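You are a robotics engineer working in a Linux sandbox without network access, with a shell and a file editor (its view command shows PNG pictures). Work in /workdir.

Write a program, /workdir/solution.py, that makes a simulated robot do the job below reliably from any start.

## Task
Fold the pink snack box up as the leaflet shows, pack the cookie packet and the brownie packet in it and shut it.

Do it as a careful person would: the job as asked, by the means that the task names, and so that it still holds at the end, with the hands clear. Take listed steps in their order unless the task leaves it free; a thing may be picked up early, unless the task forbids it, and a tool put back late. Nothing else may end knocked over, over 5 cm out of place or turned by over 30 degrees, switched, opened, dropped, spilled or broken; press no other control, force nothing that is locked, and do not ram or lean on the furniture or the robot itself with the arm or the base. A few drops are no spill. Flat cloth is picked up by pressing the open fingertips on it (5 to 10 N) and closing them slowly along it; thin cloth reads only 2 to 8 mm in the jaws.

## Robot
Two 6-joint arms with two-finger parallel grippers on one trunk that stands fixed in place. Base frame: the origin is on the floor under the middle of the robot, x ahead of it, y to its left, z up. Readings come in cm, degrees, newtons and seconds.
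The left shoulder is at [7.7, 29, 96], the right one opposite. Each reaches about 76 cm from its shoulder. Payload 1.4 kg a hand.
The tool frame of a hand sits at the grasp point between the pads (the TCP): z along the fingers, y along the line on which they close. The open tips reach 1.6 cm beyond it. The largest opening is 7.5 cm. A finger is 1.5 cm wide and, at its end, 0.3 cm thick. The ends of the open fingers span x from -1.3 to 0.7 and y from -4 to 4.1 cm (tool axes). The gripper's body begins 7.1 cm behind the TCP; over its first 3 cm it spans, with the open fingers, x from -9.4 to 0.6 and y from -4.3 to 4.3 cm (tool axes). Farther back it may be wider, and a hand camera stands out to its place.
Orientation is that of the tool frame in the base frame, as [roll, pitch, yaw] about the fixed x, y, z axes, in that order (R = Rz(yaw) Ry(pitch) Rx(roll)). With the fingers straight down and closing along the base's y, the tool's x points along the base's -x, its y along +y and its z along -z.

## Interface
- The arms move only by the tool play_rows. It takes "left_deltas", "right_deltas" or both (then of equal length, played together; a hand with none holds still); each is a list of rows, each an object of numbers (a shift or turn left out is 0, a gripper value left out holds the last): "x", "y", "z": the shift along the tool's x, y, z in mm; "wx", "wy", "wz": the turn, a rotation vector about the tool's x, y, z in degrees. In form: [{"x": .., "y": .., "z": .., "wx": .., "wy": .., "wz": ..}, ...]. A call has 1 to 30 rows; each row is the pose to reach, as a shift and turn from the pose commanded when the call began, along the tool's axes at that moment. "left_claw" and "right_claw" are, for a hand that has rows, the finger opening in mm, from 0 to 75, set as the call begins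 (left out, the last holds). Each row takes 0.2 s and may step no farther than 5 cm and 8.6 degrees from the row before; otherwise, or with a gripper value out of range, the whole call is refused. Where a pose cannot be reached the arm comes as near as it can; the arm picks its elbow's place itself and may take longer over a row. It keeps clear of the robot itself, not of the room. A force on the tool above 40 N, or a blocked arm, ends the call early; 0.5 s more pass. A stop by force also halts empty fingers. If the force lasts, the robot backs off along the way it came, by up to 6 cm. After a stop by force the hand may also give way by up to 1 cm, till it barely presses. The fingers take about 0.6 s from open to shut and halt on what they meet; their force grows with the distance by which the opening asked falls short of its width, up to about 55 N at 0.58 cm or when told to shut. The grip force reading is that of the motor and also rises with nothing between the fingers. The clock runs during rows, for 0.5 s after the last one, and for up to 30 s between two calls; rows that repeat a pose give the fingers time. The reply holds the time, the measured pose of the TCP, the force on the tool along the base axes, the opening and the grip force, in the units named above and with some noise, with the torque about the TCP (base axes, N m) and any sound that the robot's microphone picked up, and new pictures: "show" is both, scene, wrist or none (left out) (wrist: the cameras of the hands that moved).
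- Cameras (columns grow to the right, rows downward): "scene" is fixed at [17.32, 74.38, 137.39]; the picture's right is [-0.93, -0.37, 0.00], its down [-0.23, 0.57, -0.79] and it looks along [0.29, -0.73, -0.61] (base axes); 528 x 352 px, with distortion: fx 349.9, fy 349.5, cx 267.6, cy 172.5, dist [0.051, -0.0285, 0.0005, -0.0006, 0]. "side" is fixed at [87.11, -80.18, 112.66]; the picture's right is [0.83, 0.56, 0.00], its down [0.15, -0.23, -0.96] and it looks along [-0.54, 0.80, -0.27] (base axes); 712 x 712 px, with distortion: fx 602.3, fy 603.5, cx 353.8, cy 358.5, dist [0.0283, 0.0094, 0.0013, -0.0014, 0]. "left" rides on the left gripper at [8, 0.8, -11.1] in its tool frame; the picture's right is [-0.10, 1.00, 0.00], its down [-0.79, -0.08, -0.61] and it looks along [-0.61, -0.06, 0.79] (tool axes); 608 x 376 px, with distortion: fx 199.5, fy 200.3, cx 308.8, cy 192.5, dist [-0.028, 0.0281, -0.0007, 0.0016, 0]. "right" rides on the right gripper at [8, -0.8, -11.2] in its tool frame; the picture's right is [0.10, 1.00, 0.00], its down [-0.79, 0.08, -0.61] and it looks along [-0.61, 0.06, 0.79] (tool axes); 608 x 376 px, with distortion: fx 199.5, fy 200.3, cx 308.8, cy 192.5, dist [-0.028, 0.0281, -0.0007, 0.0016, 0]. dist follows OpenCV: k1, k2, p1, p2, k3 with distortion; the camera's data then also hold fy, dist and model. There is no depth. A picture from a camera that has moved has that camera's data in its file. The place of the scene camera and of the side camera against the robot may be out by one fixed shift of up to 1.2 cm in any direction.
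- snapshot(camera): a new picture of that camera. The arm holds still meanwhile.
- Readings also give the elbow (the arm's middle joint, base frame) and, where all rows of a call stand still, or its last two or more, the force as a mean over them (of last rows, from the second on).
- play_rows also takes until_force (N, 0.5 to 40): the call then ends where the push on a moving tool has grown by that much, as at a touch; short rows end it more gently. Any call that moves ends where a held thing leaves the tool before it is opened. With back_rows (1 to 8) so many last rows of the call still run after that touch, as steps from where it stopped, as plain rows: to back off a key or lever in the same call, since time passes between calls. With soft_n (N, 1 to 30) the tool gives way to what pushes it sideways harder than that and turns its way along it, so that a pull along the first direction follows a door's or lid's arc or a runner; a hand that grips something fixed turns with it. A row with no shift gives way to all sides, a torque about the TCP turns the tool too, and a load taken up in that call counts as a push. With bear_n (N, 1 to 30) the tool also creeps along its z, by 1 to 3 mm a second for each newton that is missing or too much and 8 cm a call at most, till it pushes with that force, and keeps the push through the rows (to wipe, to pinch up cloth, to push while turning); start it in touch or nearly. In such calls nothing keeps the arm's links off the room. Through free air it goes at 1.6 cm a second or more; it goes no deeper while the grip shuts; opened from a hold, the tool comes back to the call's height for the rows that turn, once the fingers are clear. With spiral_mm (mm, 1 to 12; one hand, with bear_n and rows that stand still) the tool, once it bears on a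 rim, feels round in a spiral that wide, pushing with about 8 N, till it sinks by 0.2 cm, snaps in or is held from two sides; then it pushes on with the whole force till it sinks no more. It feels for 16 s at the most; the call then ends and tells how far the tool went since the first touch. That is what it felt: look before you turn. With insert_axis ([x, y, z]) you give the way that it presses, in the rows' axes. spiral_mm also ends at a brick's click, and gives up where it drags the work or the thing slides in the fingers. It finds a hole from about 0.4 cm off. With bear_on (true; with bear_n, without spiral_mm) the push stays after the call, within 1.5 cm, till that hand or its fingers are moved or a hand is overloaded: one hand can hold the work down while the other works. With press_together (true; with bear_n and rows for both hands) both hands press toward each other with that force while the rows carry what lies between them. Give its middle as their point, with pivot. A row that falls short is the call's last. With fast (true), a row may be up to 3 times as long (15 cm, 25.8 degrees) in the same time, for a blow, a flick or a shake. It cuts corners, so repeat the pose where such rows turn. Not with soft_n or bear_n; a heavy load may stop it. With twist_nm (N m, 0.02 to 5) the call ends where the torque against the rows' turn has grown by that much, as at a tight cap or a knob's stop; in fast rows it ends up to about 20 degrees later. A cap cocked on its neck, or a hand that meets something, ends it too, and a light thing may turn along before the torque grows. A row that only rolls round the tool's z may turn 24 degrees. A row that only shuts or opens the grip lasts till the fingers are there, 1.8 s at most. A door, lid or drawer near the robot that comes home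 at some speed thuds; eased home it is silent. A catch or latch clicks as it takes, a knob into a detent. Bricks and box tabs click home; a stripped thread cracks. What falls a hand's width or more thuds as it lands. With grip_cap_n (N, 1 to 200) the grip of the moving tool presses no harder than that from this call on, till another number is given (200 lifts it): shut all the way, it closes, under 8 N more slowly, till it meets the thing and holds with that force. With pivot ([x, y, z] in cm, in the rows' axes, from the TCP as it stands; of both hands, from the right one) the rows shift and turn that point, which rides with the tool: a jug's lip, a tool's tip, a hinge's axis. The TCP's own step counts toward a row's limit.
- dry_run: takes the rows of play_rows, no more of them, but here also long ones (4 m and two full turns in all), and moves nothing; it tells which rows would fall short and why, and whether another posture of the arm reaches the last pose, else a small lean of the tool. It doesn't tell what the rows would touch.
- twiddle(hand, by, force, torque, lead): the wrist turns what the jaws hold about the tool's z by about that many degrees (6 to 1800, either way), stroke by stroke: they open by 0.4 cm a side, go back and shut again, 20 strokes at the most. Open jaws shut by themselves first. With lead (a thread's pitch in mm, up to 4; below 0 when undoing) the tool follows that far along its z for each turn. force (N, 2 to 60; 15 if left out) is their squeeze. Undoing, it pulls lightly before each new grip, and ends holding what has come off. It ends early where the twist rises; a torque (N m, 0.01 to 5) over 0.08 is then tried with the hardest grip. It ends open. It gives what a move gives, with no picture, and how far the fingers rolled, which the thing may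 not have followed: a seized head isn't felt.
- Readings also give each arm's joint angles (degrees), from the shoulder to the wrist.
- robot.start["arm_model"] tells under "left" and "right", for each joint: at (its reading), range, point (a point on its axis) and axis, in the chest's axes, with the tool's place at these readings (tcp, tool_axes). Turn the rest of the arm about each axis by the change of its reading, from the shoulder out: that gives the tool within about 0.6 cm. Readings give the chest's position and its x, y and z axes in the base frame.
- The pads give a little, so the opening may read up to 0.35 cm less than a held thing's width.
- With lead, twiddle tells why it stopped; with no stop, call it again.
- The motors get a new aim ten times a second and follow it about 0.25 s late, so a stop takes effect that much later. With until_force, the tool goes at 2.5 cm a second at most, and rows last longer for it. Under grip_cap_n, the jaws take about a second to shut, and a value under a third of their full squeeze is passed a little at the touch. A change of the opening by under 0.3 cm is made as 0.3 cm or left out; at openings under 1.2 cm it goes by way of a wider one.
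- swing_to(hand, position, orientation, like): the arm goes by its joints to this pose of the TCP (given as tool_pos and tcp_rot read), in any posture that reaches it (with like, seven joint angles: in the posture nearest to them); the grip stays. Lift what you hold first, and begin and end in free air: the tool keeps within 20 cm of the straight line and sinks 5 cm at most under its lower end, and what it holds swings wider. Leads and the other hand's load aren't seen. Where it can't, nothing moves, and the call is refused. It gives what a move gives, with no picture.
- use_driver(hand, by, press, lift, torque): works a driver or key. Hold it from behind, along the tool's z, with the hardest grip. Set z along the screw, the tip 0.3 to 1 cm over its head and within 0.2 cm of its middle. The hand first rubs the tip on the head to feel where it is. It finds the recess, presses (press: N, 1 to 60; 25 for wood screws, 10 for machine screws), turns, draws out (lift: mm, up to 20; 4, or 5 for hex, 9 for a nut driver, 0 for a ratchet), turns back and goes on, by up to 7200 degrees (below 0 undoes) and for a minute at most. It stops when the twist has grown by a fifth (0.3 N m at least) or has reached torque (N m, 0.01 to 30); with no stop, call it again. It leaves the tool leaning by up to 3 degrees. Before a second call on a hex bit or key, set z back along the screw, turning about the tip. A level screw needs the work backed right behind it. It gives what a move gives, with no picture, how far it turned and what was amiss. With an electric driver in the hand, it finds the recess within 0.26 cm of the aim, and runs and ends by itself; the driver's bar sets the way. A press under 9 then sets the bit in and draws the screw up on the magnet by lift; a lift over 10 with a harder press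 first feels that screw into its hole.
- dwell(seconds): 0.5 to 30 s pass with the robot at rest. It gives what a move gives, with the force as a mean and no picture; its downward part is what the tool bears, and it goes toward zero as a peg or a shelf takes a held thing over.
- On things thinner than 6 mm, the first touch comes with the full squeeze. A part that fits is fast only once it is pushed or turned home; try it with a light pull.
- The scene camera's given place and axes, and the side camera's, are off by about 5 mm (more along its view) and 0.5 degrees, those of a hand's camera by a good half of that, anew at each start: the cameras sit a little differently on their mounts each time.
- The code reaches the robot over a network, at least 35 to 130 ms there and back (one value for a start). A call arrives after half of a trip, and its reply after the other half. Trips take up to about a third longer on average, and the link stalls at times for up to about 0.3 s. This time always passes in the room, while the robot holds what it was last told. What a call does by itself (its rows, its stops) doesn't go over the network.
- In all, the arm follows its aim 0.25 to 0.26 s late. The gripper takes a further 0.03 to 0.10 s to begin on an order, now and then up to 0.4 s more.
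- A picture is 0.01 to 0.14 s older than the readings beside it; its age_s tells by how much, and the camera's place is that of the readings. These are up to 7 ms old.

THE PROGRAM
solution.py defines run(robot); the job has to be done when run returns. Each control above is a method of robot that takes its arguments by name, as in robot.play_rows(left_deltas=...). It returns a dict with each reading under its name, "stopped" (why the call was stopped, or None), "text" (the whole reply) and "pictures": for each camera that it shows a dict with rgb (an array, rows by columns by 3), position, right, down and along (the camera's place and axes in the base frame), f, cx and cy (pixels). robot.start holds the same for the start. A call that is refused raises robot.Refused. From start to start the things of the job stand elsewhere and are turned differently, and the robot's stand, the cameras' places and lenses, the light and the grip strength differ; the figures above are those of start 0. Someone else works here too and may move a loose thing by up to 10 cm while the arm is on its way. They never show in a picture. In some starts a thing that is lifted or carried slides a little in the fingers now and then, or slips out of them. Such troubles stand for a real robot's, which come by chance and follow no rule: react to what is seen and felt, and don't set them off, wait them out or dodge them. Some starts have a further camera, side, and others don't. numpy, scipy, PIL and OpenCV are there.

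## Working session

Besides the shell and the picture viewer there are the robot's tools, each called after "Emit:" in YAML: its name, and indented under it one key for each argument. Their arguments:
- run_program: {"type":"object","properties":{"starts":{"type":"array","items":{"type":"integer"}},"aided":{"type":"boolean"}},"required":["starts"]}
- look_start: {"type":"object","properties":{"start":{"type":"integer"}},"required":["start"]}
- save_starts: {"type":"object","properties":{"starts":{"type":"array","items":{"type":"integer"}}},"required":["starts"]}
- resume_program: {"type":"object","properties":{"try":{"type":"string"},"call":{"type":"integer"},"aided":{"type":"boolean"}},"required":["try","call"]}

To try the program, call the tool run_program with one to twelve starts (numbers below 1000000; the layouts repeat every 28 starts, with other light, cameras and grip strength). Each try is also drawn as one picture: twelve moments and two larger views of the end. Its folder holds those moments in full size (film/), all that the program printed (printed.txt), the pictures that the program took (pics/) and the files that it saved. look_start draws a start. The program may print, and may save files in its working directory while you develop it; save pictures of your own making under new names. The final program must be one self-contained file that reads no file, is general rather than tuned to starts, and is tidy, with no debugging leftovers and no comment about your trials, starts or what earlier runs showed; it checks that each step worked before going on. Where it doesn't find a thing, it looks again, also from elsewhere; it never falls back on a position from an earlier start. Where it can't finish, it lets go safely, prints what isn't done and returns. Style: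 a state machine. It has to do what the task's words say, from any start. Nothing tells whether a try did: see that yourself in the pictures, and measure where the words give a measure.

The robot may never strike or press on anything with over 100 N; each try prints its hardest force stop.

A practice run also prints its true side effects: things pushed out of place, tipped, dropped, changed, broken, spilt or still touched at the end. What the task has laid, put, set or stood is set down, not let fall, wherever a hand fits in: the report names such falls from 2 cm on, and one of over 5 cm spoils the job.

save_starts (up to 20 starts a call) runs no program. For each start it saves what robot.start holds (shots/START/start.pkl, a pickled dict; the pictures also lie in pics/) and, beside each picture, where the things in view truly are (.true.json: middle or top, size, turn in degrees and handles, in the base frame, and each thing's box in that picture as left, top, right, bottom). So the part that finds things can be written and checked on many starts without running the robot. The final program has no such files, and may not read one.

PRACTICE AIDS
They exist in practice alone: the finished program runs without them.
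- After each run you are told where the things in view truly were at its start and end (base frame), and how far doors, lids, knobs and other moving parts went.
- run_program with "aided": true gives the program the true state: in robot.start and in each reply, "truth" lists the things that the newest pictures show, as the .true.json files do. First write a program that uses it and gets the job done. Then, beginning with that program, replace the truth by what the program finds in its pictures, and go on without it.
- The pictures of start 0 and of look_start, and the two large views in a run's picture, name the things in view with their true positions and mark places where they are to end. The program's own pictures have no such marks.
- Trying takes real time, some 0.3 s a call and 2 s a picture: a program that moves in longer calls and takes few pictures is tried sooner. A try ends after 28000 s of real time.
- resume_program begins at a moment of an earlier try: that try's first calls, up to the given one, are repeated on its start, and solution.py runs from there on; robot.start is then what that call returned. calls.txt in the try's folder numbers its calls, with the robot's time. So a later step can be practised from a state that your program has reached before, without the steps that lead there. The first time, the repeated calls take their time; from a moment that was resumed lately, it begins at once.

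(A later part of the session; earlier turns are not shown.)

```bash
cd /workdir; pkill -f fake.py; ls; wc -l src/*.py
```

```text
__pycache__
an1.py
an2.py
an3.py
an4.py
bench.py
cal.pkl
cal0.py
cal1.py
e1.py
e2.py
e3.py
e4.py
e5.py
e6.py
e7.py
e8.py
ed.py
fake.py
fing.pkl
fing.py
fing2.py
fk
fkall.sh
geo.py
last.sh
ld.py
mapA.txt
mapB.txt
mapC.txt
mapD.txt
mapF.txt
maps.py
mk.sh
mont.py
ortho.npy
ov.py
pics
polys.py
relook.py
runs
shots
solution.py
src
src_c10
src_c12
start0
t1.py
t10.py
t11.py
t12.py
t13.py
t14.py
t15.py
t16.py
t17.py
t18.py
t19.py
t2.py
t20.py
t21.py
t22.py
t23.py
t24.py
t3.py
t7.py
t8.py
t9.py
top.py
v
vr.py
vt.py
   367 src/arm.py
   129 src/dev.py
    25 src/dev0.py
     8 src/devv.py
  1327 src/job.py
   140 src/kin.py
   183 src/model.py
    67 src/rig0.py
   470 src/see.py
  2716 total
```

```bash
cd /workdir; cat src/arm.py
```

```text
# ---------------------------------------------------------------- moving
STIFFNESS = np.array([80.0, 80.0, 80.0, 10.0, 10.0, 10.0]) * math.pi / 180    # N m per degree
FRICTION = np.array([0.3, 0.95, 0.85, 0.8, 0.72, 0.75])                       # degrees of lag
SWEEP = np.array([1.0, 1.0, 0.8, 0.5, 0.4, 0.25])                             # how far each joint carries the hand
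TIP = np.array([0.0, 0.0, 1.6])
OTHER = {'left': 'right', 'right': 'left'}
NO_BALLS = np.zeros((0, 4))
SHELF_X, SHELF_Z = 16.7, 86.2
ROOM = np.r_[np.clip(0.16 * (1.2 - hand_balls(0.0)[:, 2]), 0, 1.8), [2.0] * 15]


def shelf_gaps(balls):
    """The gaps between an arm's balls and the beam that the arms stand on."""
    P = balls[:, :3]
    gaps = np.hypot(np.maximum(P[:, 0] - SHELF_X, 0), np.maximum(np.abs(P[:, 2] - SHELF_Z) - 5.3, 0)) - balls[:, 3]
    gaps[-5:] = np.inf
    return gaps


def berth(balls):
    """The robot keeps its other arm this much farther from a hand's camera than from the rest."""
    return 1.3 * (balls[:, 3] == CAMERA_RADIUS)


class Setback(Exception):
    """A step that has not worked."""


def need(condition, otherwise):
    if not condition:
        raise Setback(otherwise)


class Step:
    """A pose to pass through, with the force that the fingertips are to exert there."""

    def __init__(self, T, force=(0, 0, 0), at=TIP):
        self.T, self.force, self.at = T, np.array(force, float), np.array(at, float)

    def moved(self, shift):
        return Step(pose(None, shift) @ self.T, self.force, self.at)

    def back(self, distance):
        return Step(self.T @ pose(None, (0, 0, -distance)), at=self.at)

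    def pushing(self, force):
        return Step(self.T, force, self.at)

    def toward(self, other, s):
        at = other.at
        A, B = self.T @ pose(None, at), other.T @ pose(None, at)
        return Step(blend(A, B, s) @ pose(None, -at), self.force + s * (other.force - self.force), at)


def as_step(step):
    return step if isinstance(step, Step) else Step(step)


class Arm:
    """Turns true poses and forces into commands for a soft arm with joint friction."""

    def __init__(self, side, world, start):
        self.side, self.world, self.supposed = side, world, None
        self.command = read_pose(start, side)
        self.joints = solve_arm(side, self.command)[0]
        self.opening = start[side + '_gripper_width']
        self.way, self.learnt = np.zeros(6), np.zeros((2, 6))
        self.nudge, self.nudged_at = np.zeros(6), self.joints
        self.wanted = self.joints
        self.goal = Step(self.pose())
        self.load = NO_BALLS
        self.in_step = False

    def ordered(self, step):
        """The joint angles that would be ordered for this step, and the reach that it leaves to spare."""
        q, spare, _ = solve_arm(self.side, step.T)
        q = q - self.world.x[World.OFFSET[self.side]]
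        return q + self.give(q, step) if step.force.any() else q, spare

    def strain(self, step):
        """0 for a step well within the arm's limits, over 3 for one beyond them."""
        q, spare = self.ordered(as_step(step))
        room = min((q - LIMITS[:, 0]).min(), (LIMITS[:, 1] - q).min(), (q[2] - 28) * 0.7, spare * 12)
        return (max(11 - room, 0) / 5) ** 2

    def faded(self, joints):
        """The part of the last picture's correction that still holds at these joint angles."""
        return self.nudge * math.exp(-np.sum(((joints - self.nudged_at) / 40.0) ** 2))

    def local(self, joints):
        M = shifted(self.world.lens[self.side], self.world.x[World.MOUNT[self.side]])
        return shifted(M, self.faded(joints)) @ inv(M)

    def pose(self):
        if self.supposed is not None:
            return self.supposed
        return forward(self.side, self.joints + self.world.x[World.OFFSET[self.side]])[0] @ self.local(self.joints)

    def balls(self):
        return np.vstack([arm_balls(self.side, self.pose(), self.opening), carried(self.pose(), self.load)])

    def joints_for(self, T):
        offset = self.world.x[World.OFFSET[self.side]]
        q = solve_arm(self.side, T)[0] - offset
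        return solve_arm(self.side, T @ inv(self.local(q)))[0] - offset

    def give(self, q, step):
        T, J = forward(self.side, q)
        return J.T @ np.r_[step.force, np.cross(T[:3, :3] @ step.at / 100, step.force)] / STIFFNESS

    def lag(self, q):
        """How far each joint stays behind its command, by the way that it last went."""
        T = forward(self.side, q)[0]
        load = np.linalg.norm((apply(T, (-TOOL_OFF, 0, -LINK6)) - BASE[self.side])[:2]) - 30
        band = FRICTION + (0, 0.037 * load, 0, 0, 0, 0)
        up, down = band + self.learnt[0], self.learnt[1] - band
        return (up + down) / 2 + self.way * (up - down) / 2 - (0, 0.1 + 0.012 * load, 0, 0, 0, 0)

    def plan(self, steps):
        commands = []
        for step in steps:
            q = self.joints_for(step.T)
            self.way = np.clip(self.way + 10 * (q - self.wanted), -1, 1)
            self.wanted, self.goal = q, step
            aimed = np.clip(q + self.lag(q) + self.give(q, step), LIMITS[:, 0] + 0.5, LIMITS[:, 1] - 0.5)
            commands.append(forward(self.side, aimed)[0])
        return commands

    def rows(self, commands):
        back, rows = inv(self.command), []
        for T in commands:
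            D = back @ T
            rows.append(dict(zip(('x', 'y', 'z', 'wx', 'wy', 'wz'), map(float, np.r_[D[:3, 3] * 10, turn_of(D[:3, :3])]))))
        self.command = commands[-1]
        return rows

    def learn(self):
        """In free air, what is left between the wanted and the reached joint angles is friction."""
        error = self.wanted - self.joints
        self.learnt = np.clip(self.learnt + 0.8 * error * np.array([self.way > 0.8, self.way < -0.8]), -0.8, 0.8)

    def anchor(self):
        """Take the place that the hand has got to as the place that it was sent to."""
        self.goal = Step(self.pose(), self.goal.force, self.goal.at)
        self.wanted = self.joints_for(self.goal.T)

    def force(self):
        """The force that the fingertips exert, from how far the joints stand off their command."""
        T, J = forward(self.side, self.joints)
        off = solve_arm(self.side, self.command)[0] - self.joints - self.lag(self.joints)
        lever = T[:3, :3] @ self.goal.at / 100
        A = (J[:3] + np.cross(J[3:].T, lever).T).T / STIFFNESS[:, None]
        return np.linalg.lstsq(A, off, rcond=None)[0]


class Rig:
    """The robot's two arms and cameras, and what has been seen with them."""

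    def __init__(self, robot):
        self.robot, self.reply = robot, robot.start
        self.world = World(robot.start)
        self.arms = {s: Arm(s, self.world, robot.start) for s in BASE}
        self.things, self.table, self.clicks = NO_BALLS, None, 0

    def take(self, reply):
        self.reply = reply
        self.clicks += reply['text'].count('click')
        for side, arm in self.arms.items():
            arm.joints = solve_arm(side, read_pose(reply, side))[0]
            arm.opening = reply[side + '_gripper_width']
        return reply

    def swing(self, side, T):
        arm = self.arms[side]
        q = arm.joints_for(T)
        C = forward(side, q)[0]
        angles = Rotation.from_matrix(C[:3, :3]).as_euler('xyz', degrees=True)
        self.take(self.robot.swing_to(hand=side, position=C[:3, 3].tolist(), orientation=angles.tolist()))
        arm.command, arm.goal, arm.wanted, arm.in_step = C, Step(T), arm.joints, True
        arm.way = np.clip((q - arm.joints) / FRICTION, -1, 1)

    def move(self, paths, speed=12.0, turn=30.0, claws=None, rest=1, **options):
        """Lead the hands through these steps together; speed in cm and turn in degrees a second."""
        claws = claws or {}
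        paths = {s: [as_step(p) for p in (path if isinstance(path, list) else [path])]
                 for s, path in paths.items()}
        for side in claws:
            paths.setdefault(side, [self.arms[side].goal])
        count = max(len(p) for p in paths.values())
        paths = {s: [self.arms[s].goal] + p + [p[-1]] * (count - len(p)) for s, p in paths.items()}
        shares = [max(max(np.linalg.norm(apply(p[i].T, TIP) - apply(p[i + 1].T, TIP)) / speed,
                          np.linalg.norm(turn_of(p[i].T[:3, :3].T @ p[i + 1].T[:3, :3])) / turn,
                          np.linalg.norm(p[i].force - p[i + 1].force) / 15, 1e-3) for p in paths.values()) / 0.2
                  for i in range(count)]
        ends = np.r_[0, np.cumsum(shares)]
        marks = np.interp(np.linspace(0, ends[-1], math.ceil(ends[-1]) + 1)[1:], ends, np.arange(count + 1))
        parts = [(min(int(m), count - 1), m - min(int(m), count - 1)) for m in marks] + [(count - 1, 1.0)] * rest
        commands = {s: self.arms[s].plan([p[i].toward(p[i + 1], k) for i, k in parts]) for s, p in paths.items()}
        return self.play(commands, claws, **options)

    def play(self, commands, claws, **options):
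        dense = {s: [] for s in commands}
        for i in range(len(next(iter(commands.values())))):
            last = {s: dense[s][-1] if i else self.arms[s].command for s in commands}
            n = max(math.ceil(max(np.linalg.norm(last[s][:3, 3] - c[i][:3, 3]) / 4.8,
                                  np.linalg.norm(turn_of(last[s][:3, :3].T @ c[i][:3, :3])) / 8.3, 0.1))
                    for s, c in commands.items())
            for s, c in commands.items():
                dense[s] += [blend(last[s], c[i], (k + 1) / n) for k in range(n)]
        for k in range(0, len(next(iter(dense.values()))), 30):
            call = {s + '_deltas': self.arms[s].rows(c[k:k + 30]) for s, c in dense.items()}
            call.update({s + '_claw': float(np.clip(w * 10, 0, 75)) for s, w in claws.items()})
            reply = self.take(self.robot.play_rows(**call, **options))
            if reply['stopped'] or 'out of reach' in reply['text']:
                for side in BASE if reply['stopped'] else commands:
                    arm = self.arms[side]
                    arm.command = forward(side, arm.joints + (0 if reply['stopped'] else arm.lag(arm.joints)))[0]
                    arm.wanted, arm.goal, arm.in_step = arm.joints, Step(arm.pose(), at=arm.goal.at), False
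                return False
        return True

    def insist(self, paths, speed=12.0, rest=1, **options):
        """Move, and go on where the move stops only because card has slid between the fingers."""
        goals = {side: arm.goal for side, arm in self.arms.items()}
        goals.update({side: path[-1] if isinstance(path, list) else path for side, path in paths.items()})
        done = self.move(paths, speed, rest=rest, **options)
        for _ in range(3):
            if not done and 'held thing' in (self.reply['stopped'] or ''):
                done = self.move(goals, speed, rest=rest)
        return done

    def miss(self, side):
        arm = self.arms[side]
        return apply(arm.goal.T, arm.goal.at) - apply(arm.pose(), arm.goal.at)

    def settle(self, side, within=0.12, tries=3):
        """In free air: correct the command until the fingertips are where they should be."""
        arm = self.arms[side]
        for _ in range(tries):
            arm.learn()
            if np.linalg.norm(self.miss(side)) < within:
                break
            error = arm.joints_for(arm.goal.T) - arm.joints
            arm.way = np.where(np.abs(error) > 0.12, np.sign(error), 0.7 * arm.way)
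            self.play({side: arm.plan([arm.goal] * 2)}, {})

    def touch(self, side, step, way=-UP):
        """Go to this step and on along the way until the fingertips stop. Gives how far past it they got."""
        arm, reached = self.arms[side], []
        for depth in np.arange(0.45, 2.5, 0.45):
            self.move({side: step.moved(way * depth)}, speed=2.5)
            reached.append((apply(arm.pose(), step.at) - apply(step.T, step.at)) @ way)
            if len(reached) > 1 and reached[-1] - reached[-2] < 0.2:
                break
        arm.goal = step.moved(way * reached[-1])
        arm.wanted = arm.joints_for(arm.goal.T)
        return reached[-1]

    def room(self, balls, frames, other):
        """For each ball, the gap to the card, the table, the things on it and the other arm."""
        other = np.vstack([other + np.outer(berth(other), (0, 0, 0, 1)), self.things])
        near = cdist(balls[:, :3], other[:, :3]) - other[:, 3] - 1.0
        near[:, :len(other) - len(self.things)] -= berth(balls)[:, None]
        fixed = np.minimum(balls[:, 2] - self.world.x[World.TABLE], near.min(1)) - balls[:, 3]
        if self.table:
            fixed = np.minimum(fixed, self.table.gaps(balls, self.world.x[World.TABLE]))
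        return np.minimum(fixed, panel_gaps(frames, balls).min(0))

    def gaps(self, side, step, opening, frames, other):
        """For each ball of the arm at this step, the gap to the nearest thing."""
        step = as_step(step)
        balls = arm_balls(side, step.T, opening)
        shelf = shelf_gaps(balls)
        if shelf.min() < 4 + np.linalg.norm(step.force) / 2:
            shelf = shelf_gaps(arm_balls(side, forward(side, self.arms[side].ordered(step)[0])[0], opening))
        return np.minimum.reduce([shelf, 2 * shelf - 1.6, self.room(balls, frames, other)])

    def trouble(self, side, step, opening, frames, other):
        """How near this step comes to a collision or to the arm's limits; 0 where there is room."""
        lack = np.maximum(ROOM - self.gaps(side, step, opening, frames, other), 0)
        return float((lack ** 2).max() + 0.05 * (lack ** 2).sum()) + self.arms[side].strain(step)

    def route(self, side, T, opening):
        """Joint angles on a short way to this pose that keeps clear of everything."""
        arm, frames = self.arms[side], self.world.frames()
        other = self.arms[OTHER[side]].balls()
        a, b = solve_arm(side, arm.goal.T)[0], solve_arm(side, T)[0]

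        def gaps(q):
            T = forward(side, q)[0]
            own = self.gaps(side, T, opening, frames, other)
            return np.r_[own, self.room(carried(T, arm.load), frames, other)] if len(arm.load) else own
        ends = gaps(a), gaps(b)

        def lack(q):
            need = np.minimum(ends[0] + 0.06 * np.abs(q - a).max(), ends[1] + 0.06 * np.abs(q - b).max())
            return (np.minimum(need, 2.2) - 0.2 - gaps(q)).max()

        def dense(path):
            return [p + (q - p) * s for p, q in zip(path, path[1:])
                    for s in np.linspace(0, 1, int(np.abs((q - p) * SWEEP).max() / 2.5) + 2)[1:]]

        random, paths = np.random.default_rng(0), [[a, b]]
        for k in range(500):
            size = random.uniform(0.2, 1.5)
            shift = size * (random.normal(0, 1, 6) * (9, 6, 8, 14, 14, 10) - (0, 12, 0, 0, 0, 0))
            shares = [random.random()] if k % 2 else [0.3 * random.random(), 1 - 0.3 * random.random()]
            vias = [a + s * (b - a) + shift + size * random.normal(0, 4, 6) for s in shares]
            paths.append([a, *np.clip(vias, LIMITS[:, 0] + 3, LIMITS[:, 1] - 3), b])
        paths.sort(key=lambda path: np.linalg.norm(np.diff(path, axis=0) * SWEEP, axis=1).sum())
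        best, least = paths[0], np.inf
        for path in paths:
            points, worst = path[1:-1] + list(random.permutation(dense(path))), 0.0
            for q in points:
                worst = max(worst, lack(q))
                if worst >= least:
                    break
            else:
                best, least = path, worst
                if least <= 0:
                    break
        if least > 0: print('route', side, 'lack', round(least, 2))  #D
        return dense(best)

    def travel(self, side, goal, opening=None):
        """Bring the hand to this step through free air."""
        goal = as_step(goal)
        arm = self.arms[side]
        for _ in range(2):
            if not arm.in_step:
                self.swing(side, arm.goal.T)
            route = self.route(side, goal.T, max(opening or 0, arm.opening))
            path = [Step(forward(side, q)[0], at=goal.at) for q in route[:-1]] + [goal]
            if self.move({side: path}, speed=18, turn=40, claws=None if opening is None else {side: opening}):
                return
        need(np.linalg.norm(apply(arm.pose(), TIP) - apply(goal.T, TIP)) < 2.5, f'the {side} arm is stopped on its way')

    def balls(self):
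        return np.vstack([arm.balls() for arm in self.arms.values()])

    def view(self, camera, reply=None):
        view = View(camera, (reply or self.robot.snapshot(camera=camera))['pictures'][camera])
        if camera in BASE:
            arm = self.arms[camera]
            view.joints = arm.joints = solve_arm(camera, view.given @ inv(self.world.lens[camera]))[0]
            view.nudge = arm.faded(arm.joints)
        view.balls = self.balls()
        return view

    def adopt(self, fit, views):
        self.world.accept(fit, views)
        for view in views:
            if view.name in BASE:
                self.arms[view.name].nudge, self.arms[view.name].nudged_at = view.nudge, view.joints

    def look(self, *cameras, otherwise=()):
        """Take pictures and fit the estimate to them, starting from it and from each of these other states."""
        views, world = [self.view(c) for c in cameras], self.world
        for view in views:
            if view.name in BASE:
                world.fit_tips(view, self.arms[view.name].opening)
        fit = world.recognise(views, otherwise)
        if fit['share'] > 0.5:
            self.adopt(fit, views)
        return fit, views
```

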